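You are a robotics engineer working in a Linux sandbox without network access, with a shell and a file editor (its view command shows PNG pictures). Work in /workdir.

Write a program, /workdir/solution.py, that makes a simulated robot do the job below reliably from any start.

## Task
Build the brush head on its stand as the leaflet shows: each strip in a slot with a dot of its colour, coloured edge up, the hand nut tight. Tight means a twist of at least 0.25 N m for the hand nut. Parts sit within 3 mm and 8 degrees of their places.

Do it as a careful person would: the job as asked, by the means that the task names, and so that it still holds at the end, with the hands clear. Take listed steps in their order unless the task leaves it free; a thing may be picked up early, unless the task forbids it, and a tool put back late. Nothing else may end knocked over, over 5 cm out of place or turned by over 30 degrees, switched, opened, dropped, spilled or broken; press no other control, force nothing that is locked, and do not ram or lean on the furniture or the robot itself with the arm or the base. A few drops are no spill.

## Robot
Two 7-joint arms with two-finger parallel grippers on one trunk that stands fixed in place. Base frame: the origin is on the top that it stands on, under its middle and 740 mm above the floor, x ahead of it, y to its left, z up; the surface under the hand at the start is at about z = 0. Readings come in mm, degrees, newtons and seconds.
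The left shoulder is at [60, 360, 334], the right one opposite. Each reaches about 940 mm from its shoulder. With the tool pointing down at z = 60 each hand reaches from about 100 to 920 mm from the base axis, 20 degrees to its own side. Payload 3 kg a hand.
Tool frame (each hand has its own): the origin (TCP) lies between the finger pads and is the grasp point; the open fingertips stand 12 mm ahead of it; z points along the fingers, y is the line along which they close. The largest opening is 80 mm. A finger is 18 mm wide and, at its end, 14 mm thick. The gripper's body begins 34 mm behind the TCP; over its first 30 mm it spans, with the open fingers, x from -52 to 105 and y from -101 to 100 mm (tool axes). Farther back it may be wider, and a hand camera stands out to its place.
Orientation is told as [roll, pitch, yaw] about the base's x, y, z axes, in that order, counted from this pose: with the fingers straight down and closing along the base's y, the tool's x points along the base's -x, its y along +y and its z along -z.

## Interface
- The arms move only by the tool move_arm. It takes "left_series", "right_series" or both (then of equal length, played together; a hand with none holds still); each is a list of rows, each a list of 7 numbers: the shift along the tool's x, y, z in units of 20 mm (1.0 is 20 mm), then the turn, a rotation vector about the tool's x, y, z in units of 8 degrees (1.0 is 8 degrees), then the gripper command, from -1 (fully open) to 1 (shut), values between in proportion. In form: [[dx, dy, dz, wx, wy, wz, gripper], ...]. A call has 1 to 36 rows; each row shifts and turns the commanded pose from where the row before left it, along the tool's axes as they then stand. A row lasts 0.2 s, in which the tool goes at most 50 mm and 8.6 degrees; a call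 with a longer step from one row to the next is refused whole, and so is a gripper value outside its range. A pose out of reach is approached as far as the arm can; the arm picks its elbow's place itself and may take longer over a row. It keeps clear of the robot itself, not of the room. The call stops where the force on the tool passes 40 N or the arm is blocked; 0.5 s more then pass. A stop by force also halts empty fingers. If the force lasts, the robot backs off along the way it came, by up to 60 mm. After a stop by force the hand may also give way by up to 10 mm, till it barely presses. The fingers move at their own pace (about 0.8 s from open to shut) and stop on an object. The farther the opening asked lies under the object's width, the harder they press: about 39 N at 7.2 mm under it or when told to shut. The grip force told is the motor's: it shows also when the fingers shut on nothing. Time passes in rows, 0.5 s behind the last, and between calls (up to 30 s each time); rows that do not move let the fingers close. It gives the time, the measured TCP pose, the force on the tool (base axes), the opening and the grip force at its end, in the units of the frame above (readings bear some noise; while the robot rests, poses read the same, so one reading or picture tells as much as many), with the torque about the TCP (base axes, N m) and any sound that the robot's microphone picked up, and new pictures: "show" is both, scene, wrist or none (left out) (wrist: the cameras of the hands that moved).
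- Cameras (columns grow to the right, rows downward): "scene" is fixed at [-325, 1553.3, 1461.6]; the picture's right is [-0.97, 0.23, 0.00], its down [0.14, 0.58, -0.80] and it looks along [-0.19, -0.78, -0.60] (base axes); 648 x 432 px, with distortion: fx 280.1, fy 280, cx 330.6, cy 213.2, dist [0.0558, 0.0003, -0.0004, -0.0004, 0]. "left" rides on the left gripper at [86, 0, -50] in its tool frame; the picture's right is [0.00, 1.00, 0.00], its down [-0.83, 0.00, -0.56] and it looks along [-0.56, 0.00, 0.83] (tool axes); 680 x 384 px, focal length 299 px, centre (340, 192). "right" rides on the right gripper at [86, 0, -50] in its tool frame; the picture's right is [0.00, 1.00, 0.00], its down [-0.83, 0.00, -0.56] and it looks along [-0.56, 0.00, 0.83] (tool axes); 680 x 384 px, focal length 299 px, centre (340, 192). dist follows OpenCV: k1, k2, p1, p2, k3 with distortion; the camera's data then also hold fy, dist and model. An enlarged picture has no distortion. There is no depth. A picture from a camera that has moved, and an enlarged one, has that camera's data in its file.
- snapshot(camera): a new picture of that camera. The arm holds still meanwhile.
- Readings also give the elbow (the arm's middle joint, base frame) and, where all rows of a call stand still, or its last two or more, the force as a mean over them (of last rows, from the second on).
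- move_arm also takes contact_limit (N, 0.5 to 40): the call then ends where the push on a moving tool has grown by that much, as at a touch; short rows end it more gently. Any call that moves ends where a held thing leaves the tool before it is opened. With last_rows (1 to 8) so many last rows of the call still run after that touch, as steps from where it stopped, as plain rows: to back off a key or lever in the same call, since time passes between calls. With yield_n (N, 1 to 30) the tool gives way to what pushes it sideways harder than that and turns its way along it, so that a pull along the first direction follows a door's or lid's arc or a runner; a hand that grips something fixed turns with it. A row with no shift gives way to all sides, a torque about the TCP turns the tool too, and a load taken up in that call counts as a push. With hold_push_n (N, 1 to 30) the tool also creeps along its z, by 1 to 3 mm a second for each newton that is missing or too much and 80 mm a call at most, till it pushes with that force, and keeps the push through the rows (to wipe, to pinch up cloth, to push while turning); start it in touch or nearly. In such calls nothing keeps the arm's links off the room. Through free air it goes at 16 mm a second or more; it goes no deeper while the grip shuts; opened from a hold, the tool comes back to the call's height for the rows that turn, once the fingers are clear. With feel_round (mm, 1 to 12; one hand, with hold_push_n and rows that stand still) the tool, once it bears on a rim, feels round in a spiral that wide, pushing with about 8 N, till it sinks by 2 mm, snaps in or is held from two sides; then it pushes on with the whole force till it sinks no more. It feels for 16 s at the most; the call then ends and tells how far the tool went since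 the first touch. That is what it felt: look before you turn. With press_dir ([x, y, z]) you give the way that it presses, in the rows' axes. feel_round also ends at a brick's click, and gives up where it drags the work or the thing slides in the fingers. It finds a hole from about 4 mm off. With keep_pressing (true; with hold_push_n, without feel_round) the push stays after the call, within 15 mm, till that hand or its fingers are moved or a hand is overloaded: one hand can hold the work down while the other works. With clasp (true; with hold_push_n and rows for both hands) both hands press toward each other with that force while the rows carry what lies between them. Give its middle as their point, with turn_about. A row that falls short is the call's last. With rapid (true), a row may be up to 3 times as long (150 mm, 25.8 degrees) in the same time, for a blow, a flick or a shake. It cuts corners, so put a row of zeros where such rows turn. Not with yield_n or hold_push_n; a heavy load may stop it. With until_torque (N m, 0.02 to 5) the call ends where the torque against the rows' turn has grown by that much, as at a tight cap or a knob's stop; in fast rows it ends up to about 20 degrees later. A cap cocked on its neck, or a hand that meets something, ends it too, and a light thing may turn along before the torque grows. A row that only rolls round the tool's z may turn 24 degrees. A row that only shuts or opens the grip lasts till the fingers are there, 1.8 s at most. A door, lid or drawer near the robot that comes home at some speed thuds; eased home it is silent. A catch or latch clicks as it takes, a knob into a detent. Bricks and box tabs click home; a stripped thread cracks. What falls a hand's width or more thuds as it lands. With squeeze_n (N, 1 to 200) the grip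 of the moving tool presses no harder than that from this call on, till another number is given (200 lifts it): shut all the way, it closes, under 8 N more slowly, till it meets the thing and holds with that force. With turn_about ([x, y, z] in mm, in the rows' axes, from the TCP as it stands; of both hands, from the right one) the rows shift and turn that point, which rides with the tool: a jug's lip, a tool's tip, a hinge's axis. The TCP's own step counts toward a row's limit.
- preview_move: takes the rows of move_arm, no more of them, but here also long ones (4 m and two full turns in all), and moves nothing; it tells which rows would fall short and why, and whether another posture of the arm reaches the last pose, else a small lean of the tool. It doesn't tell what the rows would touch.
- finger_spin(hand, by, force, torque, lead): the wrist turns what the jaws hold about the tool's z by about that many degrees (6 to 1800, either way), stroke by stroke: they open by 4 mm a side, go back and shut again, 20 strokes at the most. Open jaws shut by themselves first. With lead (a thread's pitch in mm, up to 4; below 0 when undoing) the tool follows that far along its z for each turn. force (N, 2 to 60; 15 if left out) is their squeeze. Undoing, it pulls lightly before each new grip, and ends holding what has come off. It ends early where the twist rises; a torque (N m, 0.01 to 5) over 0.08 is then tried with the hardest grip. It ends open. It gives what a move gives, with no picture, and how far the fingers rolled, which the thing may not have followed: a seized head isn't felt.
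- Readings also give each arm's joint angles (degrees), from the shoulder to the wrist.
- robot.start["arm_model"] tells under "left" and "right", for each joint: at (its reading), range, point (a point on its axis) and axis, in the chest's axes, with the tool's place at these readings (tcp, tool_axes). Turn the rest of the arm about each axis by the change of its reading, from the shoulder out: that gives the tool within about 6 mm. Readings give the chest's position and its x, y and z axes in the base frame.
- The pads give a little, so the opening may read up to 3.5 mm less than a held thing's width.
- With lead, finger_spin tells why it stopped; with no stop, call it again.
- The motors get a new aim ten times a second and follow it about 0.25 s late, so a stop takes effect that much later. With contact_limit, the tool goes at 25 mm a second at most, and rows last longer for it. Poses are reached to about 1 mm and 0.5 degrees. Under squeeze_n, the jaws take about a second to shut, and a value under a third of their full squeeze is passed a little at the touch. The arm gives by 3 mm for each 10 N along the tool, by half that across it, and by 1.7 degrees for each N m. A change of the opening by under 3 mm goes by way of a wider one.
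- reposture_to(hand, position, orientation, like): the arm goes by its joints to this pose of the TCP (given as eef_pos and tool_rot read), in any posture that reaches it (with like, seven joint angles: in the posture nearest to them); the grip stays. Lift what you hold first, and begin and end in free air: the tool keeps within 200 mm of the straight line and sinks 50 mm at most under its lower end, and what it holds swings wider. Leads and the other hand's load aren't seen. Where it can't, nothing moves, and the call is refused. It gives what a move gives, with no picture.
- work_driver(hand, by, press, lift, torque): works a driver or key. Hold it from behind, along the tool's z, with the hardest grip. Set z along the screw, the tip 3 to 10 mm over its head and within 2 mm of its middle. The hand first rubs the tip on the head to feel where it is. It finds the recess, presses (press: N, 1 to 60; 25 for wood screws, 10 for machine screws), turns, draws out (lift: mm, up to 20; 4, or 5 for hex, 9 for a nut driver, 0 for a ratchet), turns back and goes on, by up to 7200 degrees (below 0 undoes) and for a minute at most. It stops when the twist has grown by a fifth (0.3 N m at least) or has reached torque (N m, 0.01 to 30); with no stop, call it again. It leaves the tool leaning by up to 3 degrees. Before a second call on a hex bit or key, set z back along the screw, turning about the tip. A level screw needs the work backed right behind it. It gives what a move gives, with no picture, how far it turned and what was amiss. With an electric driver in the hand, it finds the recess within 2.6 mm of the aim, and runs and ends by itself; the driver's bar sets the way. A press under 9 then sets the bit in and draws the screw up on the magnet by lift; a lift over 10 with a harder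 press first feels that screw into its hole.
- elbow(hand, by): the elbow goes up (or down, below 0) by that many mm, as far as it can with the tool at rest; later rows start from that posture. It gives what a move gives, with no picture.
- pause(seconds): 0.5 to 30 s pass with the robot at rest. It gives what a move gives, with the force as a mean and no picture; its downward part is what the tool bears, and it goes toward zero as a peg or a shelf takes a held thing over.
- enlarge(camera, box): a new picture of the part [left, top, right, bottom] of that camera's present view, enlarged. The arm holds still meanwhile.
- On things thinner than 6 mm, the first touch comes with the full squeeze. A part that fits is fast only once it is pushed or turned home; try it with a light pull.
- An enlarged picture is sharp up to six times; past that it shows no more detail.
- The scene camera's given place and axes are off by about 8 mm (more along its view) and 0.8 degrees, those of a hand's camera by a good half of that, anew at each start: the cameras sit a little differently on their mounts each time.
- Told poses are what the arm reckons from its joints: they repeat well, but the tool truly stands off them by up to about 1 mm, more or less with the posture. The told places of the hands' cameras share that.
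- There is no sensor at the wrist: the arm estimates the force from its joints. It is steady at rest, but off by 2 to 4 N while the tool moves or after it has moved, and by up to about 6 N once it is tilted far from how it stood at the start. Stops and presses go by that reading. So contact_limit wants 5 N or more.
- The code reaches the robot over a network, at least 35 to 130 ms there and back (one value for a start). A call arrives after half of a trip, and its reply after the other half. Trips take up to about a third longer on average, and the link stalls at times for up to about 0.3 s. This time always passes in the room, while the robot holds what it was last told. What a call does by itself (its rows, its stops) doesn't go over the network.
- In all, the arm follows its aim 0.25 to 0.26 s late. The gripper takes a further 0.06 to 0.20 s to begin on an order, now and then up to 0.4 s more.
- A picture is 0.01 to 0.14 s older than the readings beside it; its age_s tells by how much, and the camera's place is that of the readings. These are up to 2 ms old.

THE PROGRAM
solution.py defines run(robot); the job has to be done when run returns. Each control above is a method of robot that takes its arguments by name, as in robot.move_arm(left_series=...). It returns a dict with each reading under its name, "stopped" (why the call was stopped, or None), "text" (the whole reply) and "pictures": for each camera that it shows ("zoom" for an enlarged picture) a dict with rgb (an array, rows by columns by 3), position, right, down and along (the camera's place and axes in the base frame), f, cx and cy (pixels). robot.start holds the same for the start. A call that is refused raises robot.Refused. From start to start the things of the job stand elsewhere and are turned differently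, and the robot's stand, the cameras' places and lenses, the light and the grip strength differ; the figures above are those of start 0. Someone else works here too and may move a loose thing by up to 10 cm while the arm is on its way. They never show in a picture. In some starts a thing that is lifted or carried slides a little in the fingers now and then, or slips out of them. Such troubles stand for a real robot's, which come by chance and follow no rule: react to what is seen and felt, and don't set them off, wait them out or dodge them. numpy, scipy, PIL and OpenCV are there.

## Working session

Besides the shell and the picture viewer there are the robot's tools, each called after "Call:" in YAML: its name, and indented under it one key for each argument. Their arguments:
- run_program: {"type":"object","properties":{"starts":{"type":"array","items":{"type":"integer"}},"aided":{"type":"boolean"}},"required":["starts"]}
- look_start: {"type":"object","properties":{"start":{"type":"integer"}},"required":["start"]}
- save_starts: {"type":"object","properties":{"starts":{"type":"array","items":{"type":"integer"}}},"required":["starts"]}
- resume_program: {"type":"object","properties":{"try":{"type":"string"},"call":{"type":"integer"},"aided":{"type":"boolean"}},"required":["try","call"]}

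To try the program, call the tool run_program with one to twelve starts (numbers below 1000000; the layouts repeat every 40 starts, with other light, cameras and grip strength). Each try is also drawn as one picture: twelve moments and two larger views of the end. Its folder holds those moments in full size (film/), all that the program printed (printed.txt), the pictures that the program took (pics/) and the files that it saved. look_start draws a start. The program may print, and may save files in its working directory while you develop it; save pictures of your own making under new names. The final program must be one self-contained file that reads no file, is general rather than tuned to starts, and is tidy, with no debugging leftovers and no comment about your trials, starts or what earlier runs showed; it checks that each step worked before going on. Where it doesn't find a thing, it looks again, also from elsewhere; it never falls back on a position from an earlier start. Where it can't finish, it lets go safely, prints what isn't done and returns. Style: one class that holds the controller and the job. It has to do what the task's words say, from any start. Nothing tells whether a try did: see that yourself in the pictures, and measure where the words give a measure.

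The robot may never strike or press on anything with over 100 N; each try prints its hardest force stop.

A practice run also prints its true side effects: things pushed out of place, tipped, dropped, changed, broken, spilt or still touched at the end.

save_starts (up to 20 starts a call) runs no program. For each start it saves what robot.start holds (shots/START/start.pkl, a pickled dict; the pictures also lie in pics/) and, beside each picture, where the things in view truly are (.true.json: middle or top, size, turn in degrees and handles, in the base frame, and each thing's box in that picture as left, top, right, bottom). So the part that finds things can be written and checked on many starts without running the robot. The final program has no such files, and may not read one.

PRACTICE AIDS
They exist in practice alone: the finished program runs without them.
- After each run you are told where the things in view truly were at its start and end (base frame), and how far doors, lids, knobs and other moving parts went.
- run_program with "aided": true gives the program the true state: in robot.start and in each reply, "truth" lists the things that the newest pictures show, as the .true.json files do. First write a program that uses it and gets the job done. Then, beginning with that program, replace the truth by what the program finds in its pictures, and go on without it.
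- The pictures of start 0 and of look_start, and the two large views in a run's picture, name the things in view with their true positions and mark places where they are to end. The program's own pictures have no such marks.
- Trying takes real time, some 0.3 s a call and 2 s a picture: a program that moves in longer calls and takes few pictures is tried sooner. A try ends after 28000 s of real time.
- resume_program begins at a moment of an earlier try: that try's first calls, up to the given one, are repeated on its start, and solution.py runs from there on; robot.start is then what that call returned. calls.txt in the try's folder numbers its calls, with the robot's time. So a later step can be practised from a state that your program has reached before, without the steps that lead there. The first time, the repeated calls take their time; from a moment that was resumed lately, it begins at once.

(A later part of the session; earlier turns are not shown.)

```bash
cd /workdir && cat src/50_find.py
```

```text
    # ------------------------------------------------------------------ recognising things

    @staticmethod
    def hues(colours):
        """Redness, blueness and brightness on a log scale, where a colour cast is only an offset."""
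        red, green, blue = np.moveaxis(np.log(np.maximum(colours, 0) + 6), -1, 0)
        return np.stack([red - green, blue - green, (red + green + blue) / 3], -1)

    def learn_wood(self, shot):
        """Takes the bench's colour in a wide picture as that camera's reference."""
        hues = self.hues(shot.image[::4, ::4]).reshape(-1, 3)
        wooden = hues[np.hypot(hues[:, 0] - 0.14, hues[:, 1] + 0.38) < 0.2]
        if len(wooden) > 500 or shot.hand not in self.wood:
            self.wood[shot.hand] = np.median(wooden if len(wooden) else hues, 0)

    def colours(self, shot, points):
        """The picture's colours at the points; negative outside it."""
        pixels = self.project(shot, points.reshape(-1, 3)).astype(np.float32).reshape(len(points), -1, 2)
        colours = cv2.remap(shot.image, pixels[..., 0], pixels[..., 1], cv2.INTER_LINEAR, borderValue=(-1, -1, -1))
        return colours.reshape(points.shape)

    def tint(self, shot, kind, points):
        """How much the picture has the colour of this kind of thing at the points, from 0 to 1; 0 outside it."""
        return self.tint_of(shot, kind, self.colours(shot, points))

    def tint_of(self, shot, kind, colours):
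        red, blue, light = np.moveaxis(self.hues(colours) - self.wood[shot.hand], -1, 0)
        grey = ramp(blue, 0.03, 0.13) * ramp(red, 0.04, -0.01) * ramp(blue, 0.46, 0.36)
        tints = {"red": lambda: ramp(red, 0.05, 0.35) * ramp(blue, -0.12, 0.0),
                 "blue": lambda: ramp(red, -0.16, -0.27) * ramp(blue, 0.38, 0.52),
                 "stand": lambda: ramp(red, -0.1, -0.16) * ramp(blue, 0.25, 0.32) * ramp(blue, 0.56, 0.46) * ramp(light, 0.1, -0.1),
                 "ring": lambda: grey * ramp(red, -0.19, -0.14) * ramp(light, 0.05, -0.25),
                 "holder": lambda: ramp(light, -0.25, -0.6) * ramp(red, 0.25, 0.1) * ramp(blue, 0.55, 0.45),
                 "flange": lambda: ramp(blue, -0.08, -0.25) * ramp(red, 0.3, 0.22),
                 "nut": lambda: ramp(red, 0.17, 0.3) * ramp(blue, 0.03, -0.05),
                 "dot": lambda: ramp(red, 0.0, 0.15) * ramp(blue, 0.02, 0.09),
                 "wood": lambda: ramp(np.abs(red), 0.16, 0.1) * ramp(np.abs(blue), 0.18, 0.1),
                 "hub": lambda: grey, "washer": lambda: grey * ramp(light, -0.5, -0.3),
                 "leaflet": lambda: grey * ramp(light, -0.3, 0.0)}
        return (tints[kind]() * (colours[..., 1] >= 0)).astype(np.float32)

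    @staticmethod
    def level_grid(height):
        """Points over the bench, GRID mm apart."""
        x, y = np.meshgrid(np.arange(20, 720, GRID), np.arange(-800, 1000, GRID), indexing="ij")
        return np.stack([x, y, np.full_like(x, height)], -1)

    @staticmethod
    def ring_mean(values, inner, outer):
        """The mean of a map over the ring between two radii round each of its points."""
        steps = np.arange(-(outer // GRID), outer // GRID + 1) * GRID
        radii = np.hypot(*np.meshgrid(steps, steps))
        kernel = ((radii >= inner) & (radii <= outer)).astype(np.float32)
        return cv2.filter2D(values, -1, kernel / kernel.sum(), borderType=cv2.BORDER_CONSTANT)

    @staticmethod
    def peaks(values, least, apart, most):
        """The cells of a map's local maxima, highest first."""
        size = int(apart / GRID) * 2 + 1
        smooth = cv2.GaussianBlur(values, (0, 0), 1.5)
        cells = np.argwhere((smooth >= cv2.dilate(smooth, np.ones((size, size)))) & (smooth > least))
        return [tuple(cell) for cell in cells[np.argsort(-smooth[tuple(cells.T)])][:most]]

    def spot_kit(self, shot):
        """The likeliest pose of the stand, as a dark square between the two rows of strips, with its score."""
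        grid = self.level_grid(BOARD_TOP + PLATE)
        slate = self.tint(shot, "stand", grid)
        square = self.ring_mean(slate, 28, 68) - 0.7 * self.ring_mean(slate, 92, 104)
        along = np.stack(np.meshgrid(np.arange(-55, 95, 3.0), np.arange(-20, 21, 5.0), [STRIP[2]]), -1).reshape(-1, 3)
        best = (0.0, None)
        for cell in self.peaks(square, 0.25, 40, 6):
            for yaw in np.arange(0, 360, 3.0):
                pose = shift(*grid[cell][:2], BOARD_TOP) @ turn(Z, yaw)
                rows = [self.tint(shot, colour, apply(pose, along + side * 160 * Y)).mean() for colour, side in zip(COLOURS, (1, -1))]
                around = self.tint(shot, "stand", apply(pose, self.loop(self.polygon(57, 4) + PLATE * Z, Z, 10)[:, :3])).mean()
                score = square[cell] * around * np.prod(np.minimum(rows, 0.25) / 0.25) ** 0.5
                best = max(best, (score, pose), key=lambda entry: entry[0])
        return best

    def spot_leaflet(self, shots):
        """The pose of the middle of the leaflet's lower edge, which shows as a white line behind the board."""
        across, along = np.arange(125, 260, 1.5), np.arange(-330, 331, 6.0)
        line = np.stack(np.meshgrid(across, along, [1.0], indexing="ij"), -1)[:, :, 0]
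        best = (0.0, None)
        for yaw in np.arange(-10, 10.1, 1.0):
            frame = self.board @ shift(190) @ turn(Z, yaw) @ shift(-190)
            points = apply(frame, line)
            white = np.sort([self.tint(shot, "leaflet", points) for shot in shots], 0)[-3:].mean(0)
            step = white[3:] - np.maximum.accumulate(white, 0)[:-3]
            score = cv2.blur(np.maximum(step, 0), (70, 1), borderType=cv2.BORDER_CONSTANT)
            i, k = np.unravel_index(score.argmax(), score.shape)
            best = max(best, (score[i, k], frame @ shift(across[i] + 2.25, along[k])), key=lambda entry: entry[0])
        return best[1] if best[0] > 0.3 else None

    def unexplained(self, shot, points):
        """Which points show in the picture neither on a known part nor on the leaflet, the fingers or the trunk's foot."""
        solids = self.things() + self.finger_solids(shot) + [self.solid(shift(-60, 0, 15), 0, 0, 15, 95)]
        if self.leaflet is not None:
            solids.append(self.solid(self.leaflet @ turn(Y, 27) @ shift(z=155), 0, 216, 150))
        mask = np.ones(shot.image.shape[:2], np.float32)
        for solid in solids:
            corners = self.surface_points(solid, 1.5)
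            corners = corners[apply(inv(self.camera(shot)), corners)[:, 2] > 20]
            if len(corners):
                cv2.fillConvexPoly(mask, cv2.convexHull(self.project(shot, corners).astype(np.int32)), 0)
        pixels = self.project(shot, points.reshape(-1, 3)).astype(np.float32).reshape(len(points), -1, 2)
        return cv2.remap(mask, pixels[..., 0], pixels[..., 1], cv2.INTER_NEAREST)

    def seed_map(self, shot, kind, grid):
        """Where the picture has the colour and the size of an unknown part of this kind; a strip also shows by its holder."""
        unknown = self.unexplained(shot, grid)
        tint = self.tint(shot, kind, grid) * unknown
        if kind in COLOURS:
            holder = self.ring_mean(self.tint(shot, "ring", grid) * unknown, 0, 16)
            on_bench = ramp(self.ring_mean(self.tint(shot, "wood", grid), 30, 50), 0.05, 0.25)
            return np.maximum(np.abs(self.ring_mean(tint, 0, 22)) ** 0.5, 0.8 * holder * on_bench)
        if kind == "hub":
            dots = self.ring_mean(self.tint(shot, "dot", grid), 9, 17)
            return (0.25 + 0.75 * ramp(dots, 0, 0.16) * ramp(dots, 0.5, 0.35)) * ramp(self.ring_mean(tint, 0, 26), 0.1, 0.6)
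        radius = ROUND[kind][0]
        return self.ring_mean(tint, radius / 3, radius) - 0.7 * self.ring_mean(tint, radius + 8, radius + 14)

    def candidates(self, kind, shots, on_head):
        """Places where the wide pictures agree that an unknown part of this kind could lie, likeliest first."""
        height = {"hub": 56.0, "washer": 20.0, "red": 30.0, "blue": 30.0}.get(kind, 14.0)
        grid = self.level_grid(self.stand.pose[2, 3] + SHOULDER - 8 if on_head else height)
        feet = grid * [1, 1, 0] + Z
        ahead, aside, _ = np.moveaxis(apply(inv(self.board), feet), -1, 0)
        free = self.gap(feet, self.body() + [self.leaflet_solid()]) > (17 if kind == "hub" else -12)
        free &= self.gap(feet, [self.plate()]) < 25 if on_head else (ahead < 265) & (np.abs(aside) < 520)
        maps = [self.seed_map(shot, kind, grid) * free for shot in shots]
        cells = self.peaks(np.max(maps, 0), 0.2, 16, 60)
        if not cells:
            return []
        rows, columns = np.array(cells).T
        screens = self.body() + self.things() + [self.leaflet_solid()] * (self.leaflet is not None and not on_head)
        seen = np.array([self.in_view(shot, grid[rows, columns], screens) for shot in shots])
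        scores = np.array([cv2.dilate(one, np.ones((11, 11)))[rows, columns] for one in maps])
        rating = (scores * seen).sum(0) / (seen.sum(0) + 0.5)
        return [(rating[i], grid[cells[i]]) for i in np.flatnonzero(rating > 0.12)]

    def edge_maps(self, shot, point, half):
        """The picture on a grid of 1 mm round the point, and for eight directions how clearly an edge lies across them."""
        scale = shot.f / apply(inv(self.camera(shot)), point[None])[0, 2]
        middle = self.project(shot, point)[0]
        smooth = cv2.GaussianBlur(shot.image, (0, 0), 0.45 * scale) if scale > 1.5 else shot.image
        to_picture = np.column_stack([scale * np.eye(2), middle - scale * half])
        patch = cv2.warpAffine(smooth, to_picture, (2 * half + 1,) * 2, borderMode=cv2.BORDER_REPLICATE,
                               flags=cv2.INTER_LINEAR | cv2.WARP_INVERSE_MAP)
        dx, dy = (cv2.Sobel(np.log(25 + patch), -1, *order) / 8 for order in ((1, 0), (0, 1)))
        even, odd, total = (dx * dx - dy * dy).sum(2), 2 * (dx * dy).sum(2), (dx * dx + dy * dy).sum(2)
        maps = [np.maximum(even * np.cos(angle) + odd * np.sin(angle), 0) / (total + 0.006)
                for angle in np.arange(8) * np.pi / 4]
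        return patch, [cv2.GaussianBlur(one.astype(np.float32), (0, 0), 0.7) for one in maps], middle, scale

    def paint(self, shot, kind, pose):
        """Points on the visible faces of a part: those in the colour of its kind, and those on a strip's dark holder."""
        sight = unit((inv(pose) @ self.camera(shot))[:3, 3])
        if kind in COLOURS:
            _, y, z = np.sign(sight) * STRIP / 2
            lines = [(y, height) for height in (-20, -7, 7, 20)] * int(abs(sight[1]) > 0.2)
            lines += [(across, z) for across in (-2, 2)] * int(abs(sight[2]) > 0.2 or not lines)
            return [apply(pose, np.array([[x, *line] for x in along for line in lines], float))
                    for along in ((-6, 2, 10, 18, 26), (-27, -24))]
        radius, height = ROUND[kind]
        face = self.polygon((radius + BORE[kind]) / 2, 16) + np.sign(sight[2]) * height / 2 * Z
        side = np.outer([-0.3, 0, 0.3], height * Z) + radius * unit(sight * [1, 1, 0])
        return [apply(pose, face if abs(sight[2]) > 0.3 else side)]

    def rank_poses(self, shot, kind, poses, slack):
        """Shifts each pose across the view, by slack mm at most, onto the picture's edges and colours; best first."""
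        half = (130 if kind == "stand" else 75) + slack
        patch, maps, middle, scale = self.edge_maps(shot, np.mean(poses, 0)[:3, 3], half)
        tints = [] if kind in ("stand", "hub") else [
            np.maximum(self.tint_of(shot, kind, patch), 0.35 * (kind in COLOURS)), self.tint_of(shot, "holder", patch)]
        windows = np.lib.stride_tricks.sliding_window_view(np.array(maps + tints), (2 * slack + 1,) * 2, (1, 2))

        def mean_at(layers, pixels):
            cells = np.clip(np.round((pixels - middle) / scale).astype(int) + half - slack, 0, windows.shape[1] - 1)
            return windows[layers, cells[:, 1], cells[:, 0]].mean(0)

        camera, ranked = self.camera(shot), []
        for pose in poses:
            rows = self.facing(shot, kind, pose)
            pixels, normals, _ = self.trace(shot, pose, rows[::1 + len(rows) // 160])
            scores = mean_at(np.round(np.arctan2(normals[:, 1], normals[:, 0]) * 8 / np.pi).astype(int) % 8, pixels)
            for layer, points in enumerate(self.paint(shot, kind, pose) if tints else (), 8):
                scores *= 0.4 + mean_at(layer, self.project(shot, points))
            down, right = np.array(np.unravel_index(scores.argmax(), scores.shape)) - slack
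            ranked.append((scores.max() * len(rows) ** 0.2, shift(*camera[:3, :3] @ [right, down, 0]) @ pose))
        return sorted(ranked, key=lambda entry: -entry[0])

    def floor_at(self, point):
        """The height of the bench, the board, the washer's post, the stand's plate or the head under the point."""
        floors = self.ground() + [self.post()] + [solid for part in self.built for solid in self.part_solids(part.kind, part.pose)]
        tops = [(solid.pose[2, 3] + solid.half[2], solid) for solid in floors]
        return max(top for top, solid in tops if top < max(point[2], 31) and (
            self.gap(np.array([[*point[:2], top - 1]]), [solid])[0] < (25 if top > 100 else 0)))

    def resting_turns(self, kind):
        """The ways in which a part can be turned when it lies or leans somewhere."""
        if kind in COLOURS:
            leans = [(pitch, roll) for pitch in (0, 20, -20, 42, -42) for roll in (0, 14, -14, 32, -32, 52, -52, 72, -72, 90)]
            return [turn(Z, heading) @ turn(Y, pitch) @ turn(X, roll)
                    for pitch, roll in leans + [(90, 0), (-90, 0)] for heading in range(0, 360, 10 if pitch else 8)]
        return [turn(Z, heading) @ turn(Y, tilt) @ turn(Z, spin) for tilt in range(0, 181 if kind == "nut" else 91, 15)
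                for heading in np.linspace(0, 360, max(1, round(24 * np.sin(np.radians(tilt)))), endpoint=False)
                for spin in {"hub": range(0, 45, 9), "nut": range(0, 45, 15)}.get(kind, [0])]

    @staticmethod
    def drop_of(kind, pose):
        """How far the lowest point of a part lies under its middle."""
        if kind in COLOURS:
            return np.abs(pose[2, :3]) @ STRIP / 2
        return ROUND[kind][0] * np.hypot(*pose[2, :2]) + ROUND[kind][1] / 2 * abs(pose[2, 2])

    def is_known(self, kind, pose):
        return any(part.kind == kind and part is not self.held and np.linalg.norm(part.pose[:3, 3] - pose[:3, 3]) < 7
                   for part in self.loose + self.built)

    def best_fit(self, shot, kind, poses, slack, sigma):
        """Refines and fits the few distinct poses that lie best on the picture, and gives the best of these fits."""
        ranked = [(score * (1.12 if np.abs(pose[2, :3]).max() > 0.999 else 1.0), pose)
                  for score, pose in self.rank_poses(shot, kind, poses, slack) if not self.is_known(kind, pose)]
        axes, spins = (slice(0, 3), (0, 4, -4)) if kind in COLOURS else (slice(2, 3), (0,))
        tweaks = [turn(np.array([x, y, z]), 1) for x in (0, 6, -6) for y in (0, 6, -6) for z in spins]
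        fits, tried = [estimate(poses[0], sigma, kind)], []
        for _, pose in sorted(ranked, key=lambda entry: -entry[0])[:80]:
            if len(tried) < 8 and all((pose[:3, axes] * other[:3, axes]).sum(0).min() < 0.975 for other in tried):
                tried.append(pose)
                fits.append(estimate(self.rank_poses(shot, kind, pose @ tweaks, 3)[0][1], sigma, kind))
                self.fit([shot], fits[-1:], (3, 2, 1.2, 0.7))
        return max(fits, key=lambda part: part.seen ** 0.5 * (part.share - 0.5) * (not self.is_known(kind, part.pose)))

    def recognise(self, shot, kind, point):
        """The part of this kind that lies toward the point, or None if the picture shows none."""
        pixel, floor, poses = self.project(shot, point), self.floor_at(point), []
        for pose in self.resting_turns(kind):
            mark = -4 * pose[:3, 0] if kind in COLOURS else pose[:3, 2] * 25 * (kind == "hub" and pose[2, 2] > 0.4)
            rest = floor if np.abs(pose[2, :3]).max() > 0.99 or kind in COLOURS else max(0.0, floor - BOARD_TOP)
            poses.append(shift(*self.cast(shot, pixel, rest + self.drop_of(kind, pose) + mark[2])[0] - mark) @ pose)
        part = self.best_fit(shot, kind, poses, 26 if kind in COLOURS else 20, (6, 6, 6, 12, 12, 12))
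        self.lay_flat(shot, part)
        self.turn_right_way(shot, part)
        return part if self.is_seen(shot, part) else None

    def turn_right_way(self, shot, part):
        """Settles what the outline leaves open: which way up a part is, the turn of the hub's dots, a strip's colour."""
        _, side, facing = unit((inv(part.pose) @ self.camera(shot))[:3, 3])
        flipped = False
        if part.kind in COLOURS:
            flipped = self.strip_is_flipped(shot, part, side, facing)
        elif part.kind == "hub":
            flipped = abs(facing) > 0.35 and (abs(self.dot_contrast(shot, part.pose)) > 0.35) != (facing > 0)
        elif part.kind != "nut":
            flipped = part.pose[2, 2] < 0
        if flipped:
            part.pose = part.prior = part.pose @ turn(X, 180)
        if part.kind == "hub" and (facing > 0) != flipped and self.dot_contrast(shot, part.pose) < 0:
            part.pose = part.prior = part.pose @ turn(Z, 45)
        if part.kind in COLOURS:
            part.kind = max(COLOURS, key=lambda colour: self.likeness(shot, colour, part.pose) + 0.4 * (colour == part.kind))

    def strip_is_flipped(self, shot, part, side, facing):
        """Whether the picture shows a strip's coloured face or coloured edge where its pose has the plain one."""
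        screens = self.things([part]) + self.racks()
        face = apply(part.pose, np.array([[x, np.sign(side) * STRIP[1] / 2, z] for x in (-4, 6, 16, 24) for z in (-18, -6, 6, 18)]))
        face = face[self.in_view(shot, face, screens)]
        if abs(side) > 0.6 and len(face) > 5:
            return (max(self.tint(shot, colour, face).mean() for colour in COLOURS) > 0.35) != (side < 0)
        edge = apply(part.pose, np.array([[x, y, np.sign(facing) * STRIP[2] / 2] for x in (-25.5, -13) for y in (-1.5, 1.5)]))
        if abs(facing) < 0.2 or not self.in_view(shot, edge, screens).all():
            return False
        hues = self.hues(self.colours(shot, edge))
        contrast = np.linalg.norm(hues[:2, :2].mean(0) - hues[2:, :2].mean(0))
        return contrast < 0.18 if facing > 0 else contrast > 0.3

    def dot_contrast(self, shot, pose):
        """How much redder the dots on the hub's x and y axes are than those between them, on its visible face."""
        face = ROUND["hub"][1] / 2 * np.sign((inv(pose) @ self.camera(shot))[2, 3])
        dots = np.array([(pose @ turn(Z, angle) @ shift(DOT_RADIUS, 0, face))[:3, 3] for angle in range(0, 360, 45)])
        hues = self.hues(self.colours(shot, dots))
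        return (hues[::2] - hues[1::2]).mean(0) @ [1, -1, 0]

    def lay_flat(self, shot, part):
        """Sets a part that nearly rests on a face flat on its floor, if the picture bears that out."""
        up = 2 if part.kind in ROUND else np.abs(part.pose[2, :3]).argmax()
        axis, floor = part.pose[:3, up] * np.sign(part.pose[2, up]), self.floor_at(part.pose[:3, 3])
        tilt = np.degrees(np.arccos(min(axis[2], 1.0)))
        level = turn(unit(np.cross(axis, Z)), tilt) @ shift(*-part.pose[:3, 3]) @ part.pose
        half = self.drop_of(part.kind, level)
        if tilt > (15 if part.kind in COLOURS else 30) or abs(floor + half - part.pose[2, 3]) > 12:
            return
        top = self.cast(shot, self.project(shot, part.pose[:3, 3] + half * axis), floor + 2 * half)[0]
        sigma = np.where(np.arange(3) == up, [[0.4], [8]], [[4], [0.1]]).ravel()
        sigma[3] = 3 if part.kind in COLOURS and up == 2 else sigma[3]
        flat = estimate(shift(*top - half * Z) @ level, sigma, part.kind)
        self.fit([shot], [flat], (2, 1.2, 0.7))
        if flat.share > part.share - (0.08 if tilt < 11 or floor == POST_TOP else 0.02):
            part.pose, part.share, part.seen = flat.pose, flat.share, flat.seen

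    def is_seen(self, shot, part):
        """Whether enough of a fitted part's outline was found, with the right colour in it."""
        sideways = part.kind == "hub" and part.pose[2, 2] < 0.5
        return (part.seen >= 40 and part.share > (0.62 if part.kind in COLOURS or sideways else 0.7)
                and (sideways or self.likeness(shot, part.kind, part.pose) > (0.3 if part.share < 0.85 else 0.1)))

    def likeness(self, shot, kind, pose):
        """How well the visible faces of a part in this pose have the colour of its kind."""
        if kind == "hub":
            return abs(self.dot_contrast(shot, pose))
        points, *holder = self.paint(shot, kind, pose)
        if holder:
            _, y, z = apply(inv(pose), points).T
            points = points[(y < -4) | (z > 24)]
            if not len(points):
                return self.tint(shot, "holder", holder[0]).mean()
        return self.tint(shot, kind, points).mean()

    def sees(self, hand, point):
        """Whether the hand's camera now looks down at the point from near enough."""
        shot = Record(hand=hand, image=np.empty(self.frame), told=self.tcp(hand) @ self.mount[hand], tool=self.tcp(hand),
                      wobble=estimate(np.eye(4), WOBBLE), f=self.focal, centre=np.array(self.frame[::-1]) / 2,
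                      opening=self.now[hand + "_opening"])
        sight = self.camera(shot)[:3, 3] - point
        around = point + np.vstack([self.polygon(40, 8), 30 * Z])
        return np.linalg.norm(sight) < 380 and unit(sight)[2] > 0.88 and self.in_view(shot, around, self.things(self.loose)).all()

    def examine(self, kind, point, yaw=0):
        """Takes a close look at the point; adds and gives the part of this kind that lies there, if it is new."""
        hand = next((hand for hand in HANDS if not yaw and hand not in self.parked and self.sees(hand, point)), None)
        hand = hand or self.go_look(HANDS, point, 290, 20 * bool(yaw), yaw)
        part = hand and self.recognise(self.close_shot(hand, point, 66 if kind in COLOURS else 55), kind, point)
        if not part or self.is_known(part.kind, part.pose):
            return None
        mounted = [solid for other in self.built if other.kind in COLOURS for solid in self.part_solids(other.kind, other.pose)]
        if self.gap(self.part_points(kind, part.pose), mounted).min() < -3.5 and part.share < 0.85:
            return None
        self.loose = [other for other in self.loose if np.linalg.norm(other.pose[:3, 3] - part.pose[:3, 3]) > 7] + [part]
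        return part

    def look_at_neighbours(self, part):
        """Measures the parts again that a fallen part may have pushed."""
        for other in list(self.loose):
            if other is not part and np.linalg.norm(other.pose[:3, 3] - part.pose[:3, 3]) < 65:
                self.forget(other)
                if not self.examine(other.kind, other.pose[:3, 3]):
                    self.loose.append(other)

    def loose_parts(self, kind):
        return [part for part in self.loose if part.kind == kind]

    def look_for(self, kind, shots, count, examined):
        """Examines the likeliest places in the pictures, twice at most, till count loose parts of the kind are known."""
        places = self.candidates(kind, shots, False) + (self.candidates(kind, shots, True) if len(self.built) > 2 else [])
        before = len(examined)
        for rating, point in sorted(places, key=lambda place: -place[0]):
            if len(self.loose_parts(kind)) >= count or len(examined) >= before + 4:
                break
            looks = sum(np.linalg.norm(point - other) < 18 for other in examined)
            if self.gap(point[None], self.things())[0] > 0 and looks < 1 + (rating > 0.3):
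                examined.append(point)
                self.examine(kind, point, 70 * looks)
        return len(self.loose_parts(kind)) >= count

    def wide_look(self, hands, target, distance, slant=0.0, yaw=0.0):
        """A wide picture of the target in a list, which is empty if no hand gets there."""
        hand = self.go_look(hands, np.asarray(target, float), distance, slant, yaw)
        if hand is None:
            return []
        shot = self.wide_shot(hand)
        self.learn_wood(shot)
        return [shot]

    def search(self, kind, count, near):
        """Looks round the point, then over the whole bench, till count loose parts of the kind are known."""
        places = [(25, 0), (-60, 200), (-60, -200), (-150, 0), (110, 0), (40, 330), (40, -330), (-170, 250), (-170, -250)]
        places = apply(self.board, np.array([[x, y, 0.0] for x, y in places]))
        views = [(near * [1, 1, 0], *view) for view in ((400, 0, 0), (330, 20, 70), (330, 20, -70))]
        shots, examined = [], []
        for view in views + [(place, 380, 0, 0) for place in places] + [(place, 330, 25, 70) for place in places]:
            shots = shots[-3:] + self.wide_look(HANDS, *view)
            if shots and self.look_for(kind, shots, count, examined):
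                self.look_at_neighbours(self.loose[-1])
                return True
        return False
```

```bash
cd /workdir && cat src/60_grasp.py
```

```text
    # ------------------------------------------------------------------ planning grips

    @staticmethod
    def pinch_line(kind, in_hand):
        """The line of a part, in its own axes, that the pads turn onto their closing line."""
        closing = in_hand[1, :3]
        if kind in COLOURS or abs(closing[2]) > 0.7:
            return np.sign(closing) * np.eye(3)[np.abs(closing).argmax()]
        return unit(closing * [1, 1, 0])

    def width_in(self, kind, in_hand):
        """The width of a part between the fingers."""
        line = self.pinch_line(kind, in_hand)
        if kind in COLOURS:
            return np.abs(line) @ STRIP
        return ROUND[kind][1] if line[2] else 37.0 if kind == "nut" else 2 * ROUND[kind][0]

    def settled(self, kind, in_hand):
        """The pose that a part takes once the pads have squared and centred it."""
        pose = in_hand @ turn(np.cross(self.pinch_line(kind, in_hand), in_hand[1, :3]), np.degrees(1))
        pose[1, 3] = 0.0
        return pose

    def stances(self, part):
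        """The ways to pinch a part: frames with y on the closing line and z upward.

        With each come half the height and half the width of the patch on which the pads can take hold.
        """
        kind, pose = part.kind, part.pose
        if kind in COLOURS:
            turns = [turn(angles, 1) for angles in Rotation.create_group("O").as_rotvec(degrees=True)]
            found = [(pose @ shift(2 * abs(one[1, 1])) @ one, np.abs(one[:3, 2]) @ STRIP / 2,
                      max(np.abs(one[:3, 0]) @ STRIP / 2 - 10, 2)) for one in turns]
        else:
            radius, height = ROUND[kind]
            uphill = pose @ turn(Z, np.degrees(np.arctan2(pose[2, 1], pose[2, 0])) * (tilt_of(pose) > 1))
            spins = [pose @ turn(Z, spin) for spin in range(0, 360, 45)] if kind == "nut" else [
                uphill @ turn(Z, spin) for spin in range(0, 360, 15)]
            found = [(frame @ turn(Y, 90 * k), *((0, height / 2) if k % 2 else (height / 2, radius / 3)))
                     for frame in spins for k in range(4)]
            found += [(uphill @ turn(Y, 90) @ turn(Z, spin), radius, radius / 3) for spin in (90, -90)]
        return [stance for stance in found if stance[0][2, 2] > 0.6]

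    def grips(self, part, stances, pitches, rolls=(0,), short=0.0):
        """Tool poses that pinch a part near its top, or so many mm short of it, in the stances; each with a cost."""
        pad, grips = self.box_points((-9, 0, -10), (9, 0, 12), 2), []
        for pitch, roll, (rank, overlap) in product(pitches, rolls, enumerate(OVERLAPS[part.kind])):
            reach = 12 * np.cos(np.radians(pitch)) + 9 * abs(np.sin(np.radians(pitch)))
            hold = shift(short * np.sign(pitch), 0, reach - overlap) @ turn(Y, pitch) @ turn(X, roll) @ DOWN
            aside, _, up = apply(hold, pad).T
            for frame, half_height, half_width in stances:
                lean = 180 - tilt_of(frame @ hold)
                if lean < MOST_LEAN + 8 and np.abs(aside[up < -1]).min() < half_width:
                    grips.append((frame @ shift(z=half_height) @ hold,
                                  0.2 * abs(pitch) + 0.12 * lean + 1.2 * abs(roll) + 2.5 * rank + 0.3 * short))
        return grips

    def plan_pick(self, hand, part, grips):
        """Ways to a grip: down from the carrying height to a pose with a view of the part, and on along the fingers."""
        paths, costs = [], []
        for tool, cost in grips:
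            view = tool @ shift(z=-75)
            lift = max(CARRY_HEIGHT - view[2, 3], 1.0)
            starts = [shift(z=lift) @ view] + [view @ shift(z=lift / tool[2, 2])] * int(tool[2, 2] > -0.98)
            paths += [[start, view, tool] for start in starts]
            costs += [cost] * len(starts)
        if not paths:
            return []
        opening = min(self.width_in(part.kind, inv(grips[0][0]) @ part.pose) + 13, 80)
        ways = self.plan(hand, paths, costs, opening, part, 2)
        for way in ways:
            way.opening, way.in_hand = opening, inv(way.path[-1]) @ part.pose
        return ways

    def seats(self, kind):
        """The poses in which the next part of this kind may end on the stand."""
        if kind in COLOURS:
            hub = next(part for part in self.built if part.kind == "hub")
            slots = [hub.pose @ turn(Z, 90 * k + 45 * COLOURS.index(kind)) @ shift(SLOT_RADIUS, 0, -0.25) for k in range(4)]
            return [slot for slot in slots if all(np.linalg.norm(slot[:3, 3] - part.pose[:3, 3]) > 15 for part in self.built)]
        below = COLLAR + sum(ROUND[part.kind][1] for part in self.built if part.kind in ROUND)
        return [self.stand.pose @ shift(z=below + ROUND[kind][1] / 2) @ turn(Z, yaw)
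                for yaw in range(0, 360, 90 if kind == "hub" else 30)]

    def release_pose(self, kind, seat, in_hand):
        """The tool's pose when the part is as far down toward its seat as the hand can take it."""
        tool = seat @ inv(in_hand)
        if kind in COLOURS:
            return tool
        if kind == "nut":
            return shift(z=4) @ tool
        fingertips = apply(tool, self.finger_points(0))[:, 2].min()
        return shift(z=max(self.stand.pose[2, 3] + TIP - 30.5 - tool[2, 3], seat[2, 3] - ROUND[kind][1] / 2 + 2.5 - fingertips, 1)) @ tool

    def mount_path(self, kind, seat, in_hand):
        """The poses from which the hand looks at the stand, hovers over the seat, and lets go."""
        last = self.release_pose(kind, seat, in_hand)
        tip = self.stand.pose[2, 3] + TIP
        lowest = self.part_points(kind, last @ in_hand)[:, 2].min()
        over = shift(z=max(tip + (28 if kind in COLOURS else 45) - lowest, tip + 72 - last[2, 3])) @ last
        eye = (over @ self.mount["left"])[:3, 3]
        target = self.stand.pose[:3, 3] + (SHOULDER - 22 if kind in COLOURS else TIP) * Z
        sight = over[:3, :3] @ np.array([-np.sin(np.radians(22)), 0, np.cos(np.radians(22))])
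        return [shift(*(target - eye - sight * (target - eye)[2] / sight[2])) @ over, over, last]

    def plan_mount(self, hand, kind, in_hand):
        """Ways to the stand with the part in the hand, the cramped near slots first; a way's index is that of its seat."""
        if 180 - tilt_of(in_hand) > MOST_PITCH[kind]:
            return []
        seats = self.seats(kind)
        paths, depths = [self.mount_path(kind, seat, in_hand) for seat in seats], np.array(seats)[:, 0, 3]
        return self.plan(hand, paths, 0.2 * (depths - depths.min()), self.width_in(kind, in_hand) + 6, enough=2)

    def plan_fetch(self, part):
        """Ways to pick the part up with a grip that also serves to mount it."""
        strip, ways = part.kind in COLOURS, []
        stances = [stance for stance in self.stances(part) if stance[0][:3, 2] @ part.pose[:3, 2] > 0.9]
        groups = [(stances, 0.0)]
        if strip:
            groups = [([stance for stance in stances if side * stance[0][:3, 0] @ part.pose[:3, 0] > 0.9], 3.0 - 3 * side) for side in (1, -1)]
        for pitch in (0, 6, -6, 12, -12, 20, -20, 32, -32):
            for stances, penalty in groups:
                if abs(pitch) > MOST_PITCH[part.kind] - 3 or (ways and min(way.cost for way in ways) < 0.3 * abs(pitch) + penalty + 14):
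                    continue
                for hand in HANDS:
                    picks = self.plan_pick(hand, part, self.grips(part, stances, [pitch], (0, 5, -5, 10, -10) if strip else (0,)))
                    mounts = picks and self.plan_mount(hand, part.kind, self.settled(part.kind, picks[0].in_hand))
                    for way in picks if mounts else ():
                        way.cost += penalty + mounts[0].cost
                        ways.append(way)
        return sorted(ways, key=lambda way: way.cost)

    @staticmethod
    def awkwardness(kind, up):
        """A cost for the further grips that a part needs when it rests with this direction of its own upward."""
        if kind in COLOURS:
            return (22, 40, 0 if up[2] > 0 else 60)[np.abs(up).argmax()]
        return 22 if abs(up[2]) < 0.7 else 44 * (up[2] < 0 and kind in ("hub", "nut"))

    def rests(self, kind, in_hand):
        """The ways to put a part down at the origin: the tool's pose, the pose that the part falls into, and a cost."""
        line = self.pinch_line(kind, in_hand)
        across = np.cross(line, X if line[2] else Z)
        hand = np.vstack([self.finger_points(0), self.palm_points() + 1.5 * Z])
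        rests = []
        for up in (across, -across, np.cross(line, across), np.cross(across, line)):
            if kind in COLOURS:
                spare = 15 if up[1] else 4
            else:
                spare = 42 if line[2] or (up[2] and kind != "hub") else 20 * abs(up[2])
            x, _, z = in_hand[:3, :3] @ up
            pitch = np.degrees(np.arctan2(x, -z))
            for lean in np.unique(np.array([-1, -0.7, -0.35, 0, 0.35, 0.7, 1] if spare > 15 else [-1, 0, 1]) * spare):
                if abs(wrap(pitch + lean)) <= MOST_LEAN:
                    tool, rest = turn(Y, pitch + lean) @ DOWN, turn(Y, pitch) @ DOWN @ in_hand
                    tool = shift(*-(tool @ in_hand)[:3, 3]) @ shift(z=0.3 + self.drop_of(kind, tool @ in_hand)) @ tool
                    rest[:3, 3] = self.drop_of(kind, rest) * Z
                    fall = max(1.6 - apply(tool, hand)[:, 2].min(), 0)
                    if fall < (2 if spare == 4 else 10):
                        rests.append((shift(z=fall) @ tool, rest, self.awkwardness(kind, up) + fall
                                      + abs(lean) * (1.5 if spare == 4 else 0.35) + 0.1 * abs(wrap(pitch + lean))))
        return rests

    def free_spots(self, part):
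        """Level places on the board or before it where there is room to grip the part, with their costs."""
        places = [(x, y, height) for x, height in ((-88, BOARD_TOP), (-175, 0)) for y in range(-240, 241, 30)]
        spots = apply(self.board, np.array(places + [(x, y, BOARD_TOP) for x in (-40, 0, 40) for y in (-244, 244)], float))
        room = self.gap(spots + 4 * Z, self.fixtures() + self.things([part]) + [self.plate()] + self.body())
        room -= 38 if part.kind in COLOURS else ROUND[part.kind][0]
        away = np.array([np.linalg.norm(spots[:, :2] - self.arm[hand].shoulder[:2], axis=1) for hand in HANDS])
        handy = [(away[i] > 310) & (away[i] < 700) & (away[1 - i] > 235) for i, hand in enumerate(HANDS) if hand in self.builders]
        good = np.any(handy, 0) & (room > 8) & (np.linalg.norm(spots[:, :2] - self.stand.pose[:2, 3], axis=1) > 135)
        return [(spot, 0.3 * max(40 - gap, 0) + BOARD_TOP - spot[2]) for spot, gap in zip(spots[good], room[good])]

    def plan_set_down(self, hand, part, in_hand, enough=1):
        """Ways to put a part on a free spot; each tells how the part will rest there."""
        options, spots = [], self.free_spots(part)
        for (tool, rest, price), yaw in product(self.rests(part.kind, in_hand), range(0, 360, 30)):
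            last = turn(Z, yaw) @ tool
            near, lift = shift(z=55) @ last, CARRY_HEIGHT - 55 - last[2, 3]
            for start in [shift(z=lift) @ near] + [near @ shift(z=lift / last[2, 2])] * int(last[2, 2] > -0.98):
                options += [(shift(*spot) @ np.array([start, near, last]), cost + price, shift(*spot) @ turn(Z, yaw) @ rest)
                            for spot, cost in spots]
        if not options:
            return []
        paths, costs, rests = zip(*options)
        ways = self.plan(hand, paths, costs, min(self.width_in(part.kind, in_hand) + 11, 80), part, enough)
        for way in ways:
            way.rest = rests[way.index]
        return ways

    def plan_shift(self, part, worst=np.inf):
        """Ways to pick the part up with any grip from which it can be set down for less than the worst cost."""
        kind, ways, prices = part.kind, [], {}
        rolls = (0, 8, -8) if kind in COLOURS + ("ring",) else (0,)
        pitches = [side * pitch for pitch in (0, 15, 27, 38, 46, 52) for side in (1, -1)][1:]
        for short in (0, 6, 11, 15, 18):
            groups = {}
            for tool, cost in self.grips(part, self.stances(part), pitches[short > 0:], rolls, short):
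                in_hand = self.settled(kind, inv(tool) @ part.pose)
                key = (*np.round(in_hand[:3, 3]), *np.round(10 * in_hand[:3, 2 * (kind in ROUND):3]).ravel())
                if key not in prices:
                    prices[key] = min((price for _, _, price in self.rests(kind, in_hand)), default=np.inf)
                if prices[key] < worst:
                    groups.setdefault(self.width_in(kind, in_hand), []).append((tool, cost + prices[key]))
            for way in (way for grips in groups.values() for hand in HANDS for way in self.plan_pick(hand, part, grips)):
                for put in self.plan_set_down(way.hand, part, self.settled(kind, way.in_hand)):
                    worst = min(worst, self.awkwardness(kind, put.rest[2, :3]) + 18)
                    way.cost += put.cost
                    ways.append(way)
            if ways and worst < 20:
                break
        return sorted(ways, key=lambda way: way.cost)

    def outlook(self, kind, rest):
        """The cost of fetching a part that rests so, or at least of turning it further toward upright."""
        part = estimate(rest, np.ones(6), kind)
        ways = self.plan_fetch(part) or self.plan_shift(part, self.awkwardness(kind, rest[2, :3]))
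        return ways[0].cost if ways else 200.0

    def choose_set_down(self, part):
        """The way to put the held part down that is best together with the grip after it, or None."""
        tried = []
        for way in self.plan_set_down(part.hand, part, part.in_hand, 24):
            if tried and (len(tried) == 8 or way.cost + 20 > min(other.cost for other in tried)):
                break
            if not any(np.allclose(way.rest, other.rest, atol=0.1) for other in tried):
                way.cost += self.outlook(part.kind, way.rest)
                tried.append(way)
        return min(tried, key=lambda way: way.cost, default=None)

    def pulls(self, part):
        """The best few level shifts that are open to a part, each with a cost by how many grips it then allows."""
        points, middle = self.part_points(part.kind, part.pose), part.pose[:3, 3]
        solids = self.fixtures() + self.things([part]) + self.ground()
        deepest = min(self.gap(points, solids).min(), 0) - 2
        grips = self.grips(part, self.stances(part), (0, 15, -15, 27, -27, 46, -46))
        tools = np.array([tool for tool, _ in grips[::1 + len(grips) // 120]])
        opening = min(self.width_in(part.kind, shift() if part.kind in ROUND else turn(Z, 90)) + 13, 80)
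        pulls = []
        for length, heading in product((22, 50, 90, 140, 200), range(0, 360, 15)):
            pull = length * (self.board @ turn(Z, heading))[:3, 0]
            if self.on_bench(middle + pull) and self.gap(points + np.linspace(0, 1, 20)[:, None, None] * pull, solids).min() > deepest:
                count = np.isfinite(self.hand_cost(shift(*pull) @ tools, opening, part)).sum()
                pulls.append((pull, 0.06 * length - 10 * np.log(0.1 + count)))
        return sorted(pulls, key=lambda entry: entry[1])[:8]

    def plan_drag(self, part):
        """Ways to press one fingertip on a part that allows no grip, and to slide it to where there is more room."""
        if part.kind in COLOURS:
            up = np.abs(part.pose[2, :3]).argmax()
            spots = np.insert(list(product((-0.6, 0, 0.6), repeat=2)), up, np.sign(part.pose[2, up]), 1) * STRIP / 2
        else:
            spots = self.polygon((ROUND[part.kind][0] + 9) / 2, 8) + np.sign(part.pose[2, 2]) * ROUND[part.kind][1] / 2 * Z
        tools, costs = [], []
        for spot, pitch, yaw, side in product(spots, (0, 20, -20, 32, -32), range(0, 360, 15), (47, -47)):
            tool = turn(Z, yaw) @ turn(Y, pitch) @ DOWN
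            tools.append(shift(*apply(part.pose, spot[None])[0] - tool[:3, :3] @ [-9 * np.sign(pitch), side, 12]) @ tool)
            costs.append(0.2 * abs(pitch) + 0.2 * np.linalg.norm(spot))
        free = np.flatnonzero(np.isfinite(self.hand_cost(np.array(tools), 80, part)))
        options = [([shift(z=CARRY_HEIGHT - tools[i][2, 3]) @ tools[i], shift(z=12) @ tools[i], tools[i], shift(*pull) @ tools[i]],
                    costs[i] + cost) for pull, cost in self.pulls(part) for i in free]
        ways = [way for hand in HANDS if options for way in self.plan(hand, *zip(*options), 80, part, 1)]
        return sorted(ways, key=lambda way: way.cost)

    # ------------------------------------------------------------------ handling parts

    def forget(self, part):
        self.loose = [other for other in self.loose if other is not part]
        self.last_seen = part.pose[:3, 3]

    def look_again(self, hand, part):
        """Measures a loose part from close by; tells whether it is still there."""
        shot = self.close_shot(hand, part.pose[:3, 3], 50 if part.kind in COLOURS + ("hub",) else 42)
        fresh = estimate(part.pose, (3, 3, 2, 5, 5, 6), part.kind)
        self.forget(part)
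        self.fit([shot], [fresh], (3.5, 2, 1.2, 0.7))
        self.lay_flat(shot, fresh)
        if fresh.share > 0.8 and self.is_seen(shot, fresh):
            self.turn_right_way(shot, fresh)
        else:
            fresh = self.recognise(shot, part.kind, part.pose[:3, 3] + (20 * Z if part.kind == "hub" else 0))
        if fresh is not None:
            part.kind, part.pose = fresh.kind, fresh.pose
            self.loose.append(part)
        return fresh is not None

    def holds(self):
        """Whether a part is still between the fingers; if it has gone, it is taken to be somewhere below."""
        part = self.held
        if part is None:
            return False
        if "thud" in self.now["text"]:
            self.settle(part.hand)
        if abs(self.now[part.hand + "_opening"] - self.width_in(part.kind, part.in_hand) + 1) < 5.5:
            return True
        part.pose, self.held = self.tcp(part.hand) @ part.in_hand, None
        self.forget(part)
        self.set_jaws(part.hand, min(self.width_in(part.kind, part.in_hand) + 11, 80))
        return False

    def corrected_grip(self, part, way, planned):
        """The planned grip moved to where the part now shows, or None if the grip needs a new plan."""
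        moved = part.pose[:3, 3] - planned[:3, 3]
        axis, was = part.pose[:3, 2], planned[:3, 2]
        if part.kind in ("ring", "flange", "washer"):
            axis = axis * np.sign(axis @ was)
        grip = shift(*moved) @ way.path[-1]
        if part.kind in COLOURS + ("nut",):
            grip = part.pose @ inv(way.in_hand)
        swivel = Rotation.from_matrix((inv(way.path[-1]) @ grip)[:3, :3]).magnitude()
        if np.linalg.norm(moved) > 8 or axis @ was < 0.992 or swivel > 0.15:
            return None
        options = [shift(z=lift) @ grip for lift in (0, 0.5, 1, 1.5, 2)]
        return next((option for option in options if np.isfinite(self.hand_cost(option, way.opening, part, 1.0))), None)

    def pick(self, part, way):
        """Follows a planned way to the part and lifts it; tells whether the part is in the hand."""
        hand, planned = way.hand, part.pose
        self.set_jaws(hand, way.opening)
        if not (self.enter(way) and self.move(hand, way.path[1])):
            return False
        self.settle(hand)
        grip = self.corrected_grip(part, way, planned) if self.look_again(hand, part) else None
        if grip is None:
            return False
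        near = grip @ shift(z=-(24 + OVERLAPS[part.kind][0]))
        if self.move(hand, near, 20) and self.home_in(hand, grip, 4, contact_limit=10):
            part.hand, part.in_hand = hand, self.settled(part.kind, inv(self.tcp(hand)) @ part.pose)
            if part.kind == "nut" and np.linalg.norm(part.pose[:2, 3] - self.stand.pose[:2, 3]) < 6:
                self.spin(hand, -1, 2 * TIGHT)
            self.set_jaws(hand, 0)
            self.held, lifted = part, shift(z=36) @ self.aim[hand]
            lifted = lifted if self.in_reach(hand, [lifted]) else self.aim[hand] @ shift(z=-45)
            if self.holds() and self.move(hand, lifted, 5, contact_limit=16):
                self.rise(hand)
                return self.holds()
            if self.holds():
                self.let_go()
        if any(part is other for other in self.loose):
            self.setbacks.append((hand, way.path[-1]))
        self.move(hand, self.aim[hand] @ shift(z=-40), 12)
        return False

    def look_in_hand(self):
        """Measures how the part sits between the fingers; tells whether that worked."""
        part, hand = self.held, self.held.hand
        tool = self.tcp(hand)
        shot = self.close_shot(hand, (tool @ part.in_hand)[:3, 3], {"hub": 44, "red": 42, "blue": 42, "flange": 30}.get(part.kind, 26))
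        fresh = estimate(tool @ part.in_hand, (2, 2, 2, 4, 4, 4), part.kind)
        self.fit([shot], [fresh], (2.5, 1.5, 0.8, 0.5))
        if fresh.share < 0.85:
            poses = [tool @ shift(z=depth) @ turn(Y, pitch) @ part.in_hand @ turn(Z, spin)
                     for depth in (-4, 0, 4, 8) for pitch in range(-40, 41, 8)
                     for spin in {"hub": (-9, 0, 9), "nut": (-15, 0, 15)}.get(part.kind, [0])]
            other = self.best_fit(shot, part.kind, poses, 8, (3, 3, 3, 6, 6, 6))
            fresh = other if other.seen ** 0.5 * (other.share - 0.52) > fresh.seen ** 0.5 * (fresh.share - 0.5) else fresh
        if fresh.share < 0.5 or fresh.seen < 22:
            return False
        if part.kind in COLOURS + ("hub",) and fresh.share > 0.75:
            self.turn_right_way(shot, fresh)
        part.kind, part.in_hand = fresh.kind, inv(tool) @ fresh.pose
        return True

    def let_go(self):
        """Opens the fingers and notes where the part was left."""
        part, self.held = self.held, None
        part.pose = self.tcp(part.hand) @ part.in_hand
        self.forget(part)
        self.set_jaws(part.hand, self.width_in(part.kind, part.in_hand) + (7 if part.kind in COLOURS else 11))

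    def set_down(self):
        """Puts the part in the hand on a free spot and looks how it lies there."""
        part, hand = self.held, self.held.hand
        for attempt in range(8):
            way = self.choose_set_down(part) if self.holds() else None
            if way is None:
                break
            if not (self.enter(way) and self.move(hand, way.path[1], 25) and self.holds()):
                continue
            start, near, last = way.path
            self.settle(hand)
            before = part.in_hand
            if self.holds() and self.look_in_hand() and part.in_hand[:3, 2] @ before[:3, 2] < 0.995 and attempt < 4:
                continue
            if self.move(hand, shift(z=16) @ last, 10, contact_limit=8):
                self.move(hand, last, 2, contact_limit=6)
            if self.holds() and (self.tcp(hand)[2, 3] < last[2, 3] + 9 or attempt == 7):
                self.let_go()
                self.setbacks.append((hand, last))
                self.move(hand, self.aim[hand] @ shift(z=-35), 8)
                self.move(hand, start)
                self.examine(part.kind, part.pose[:3, 3] + (20 * Z if part.kind == "hub" else 0))
                return
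            self.setbacks += [(hand, last @ turn(Z, yaw)) for yaw in range(0, 360, 30)]
            self.move(hand, near, 15)
        if self.holds():
            raise RuntimeError(f"found no place to put the {NAMES[part.kind]} down")

    def drag(self, part, way):
        """Slides a part along the planned way with a fingertip, and looks where it has got to."""
        hand, (start, over, touch, end) = way.hand, way.path
        self.set_jaws(hand, 80)
        if not (self.enter(way) and self.move(hand, over, 25)):
            return
        self.home_in(hand, shift(z=-5) @ touch, 2, contact_limit=5)
        pull = end[:3, 3] - touch[:3, 3]
        self.move(hand, shift(*pull) @ self.aim[hand], 5, hold_push_n=7, press_dir=(-touch[2, :3]).tolist())
        self.aim[hand][:3, 3] = self.tcp(hand)[:3, 3]
        self.move(hand, shift(*pull) @ start, 20)
        self.setbacks.append((hand, touch))
        self.forget(part)
        self.examine(part.kind, part.pose[:3, 3] + pull)

    def shift_part(self, part):
        """Brings a part that lies awkwardly to a place where it lies better."""
        ways = self.plan_shift(part)
        if ways:
            if self.pick(part, ways[0]):
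                self.look_in_hand()
                self.set_down()
            return
        ways = self.plan_drag(part)
        if ways:
            self.drag(part, ways[0])
        else:
            self.forget(part)
```

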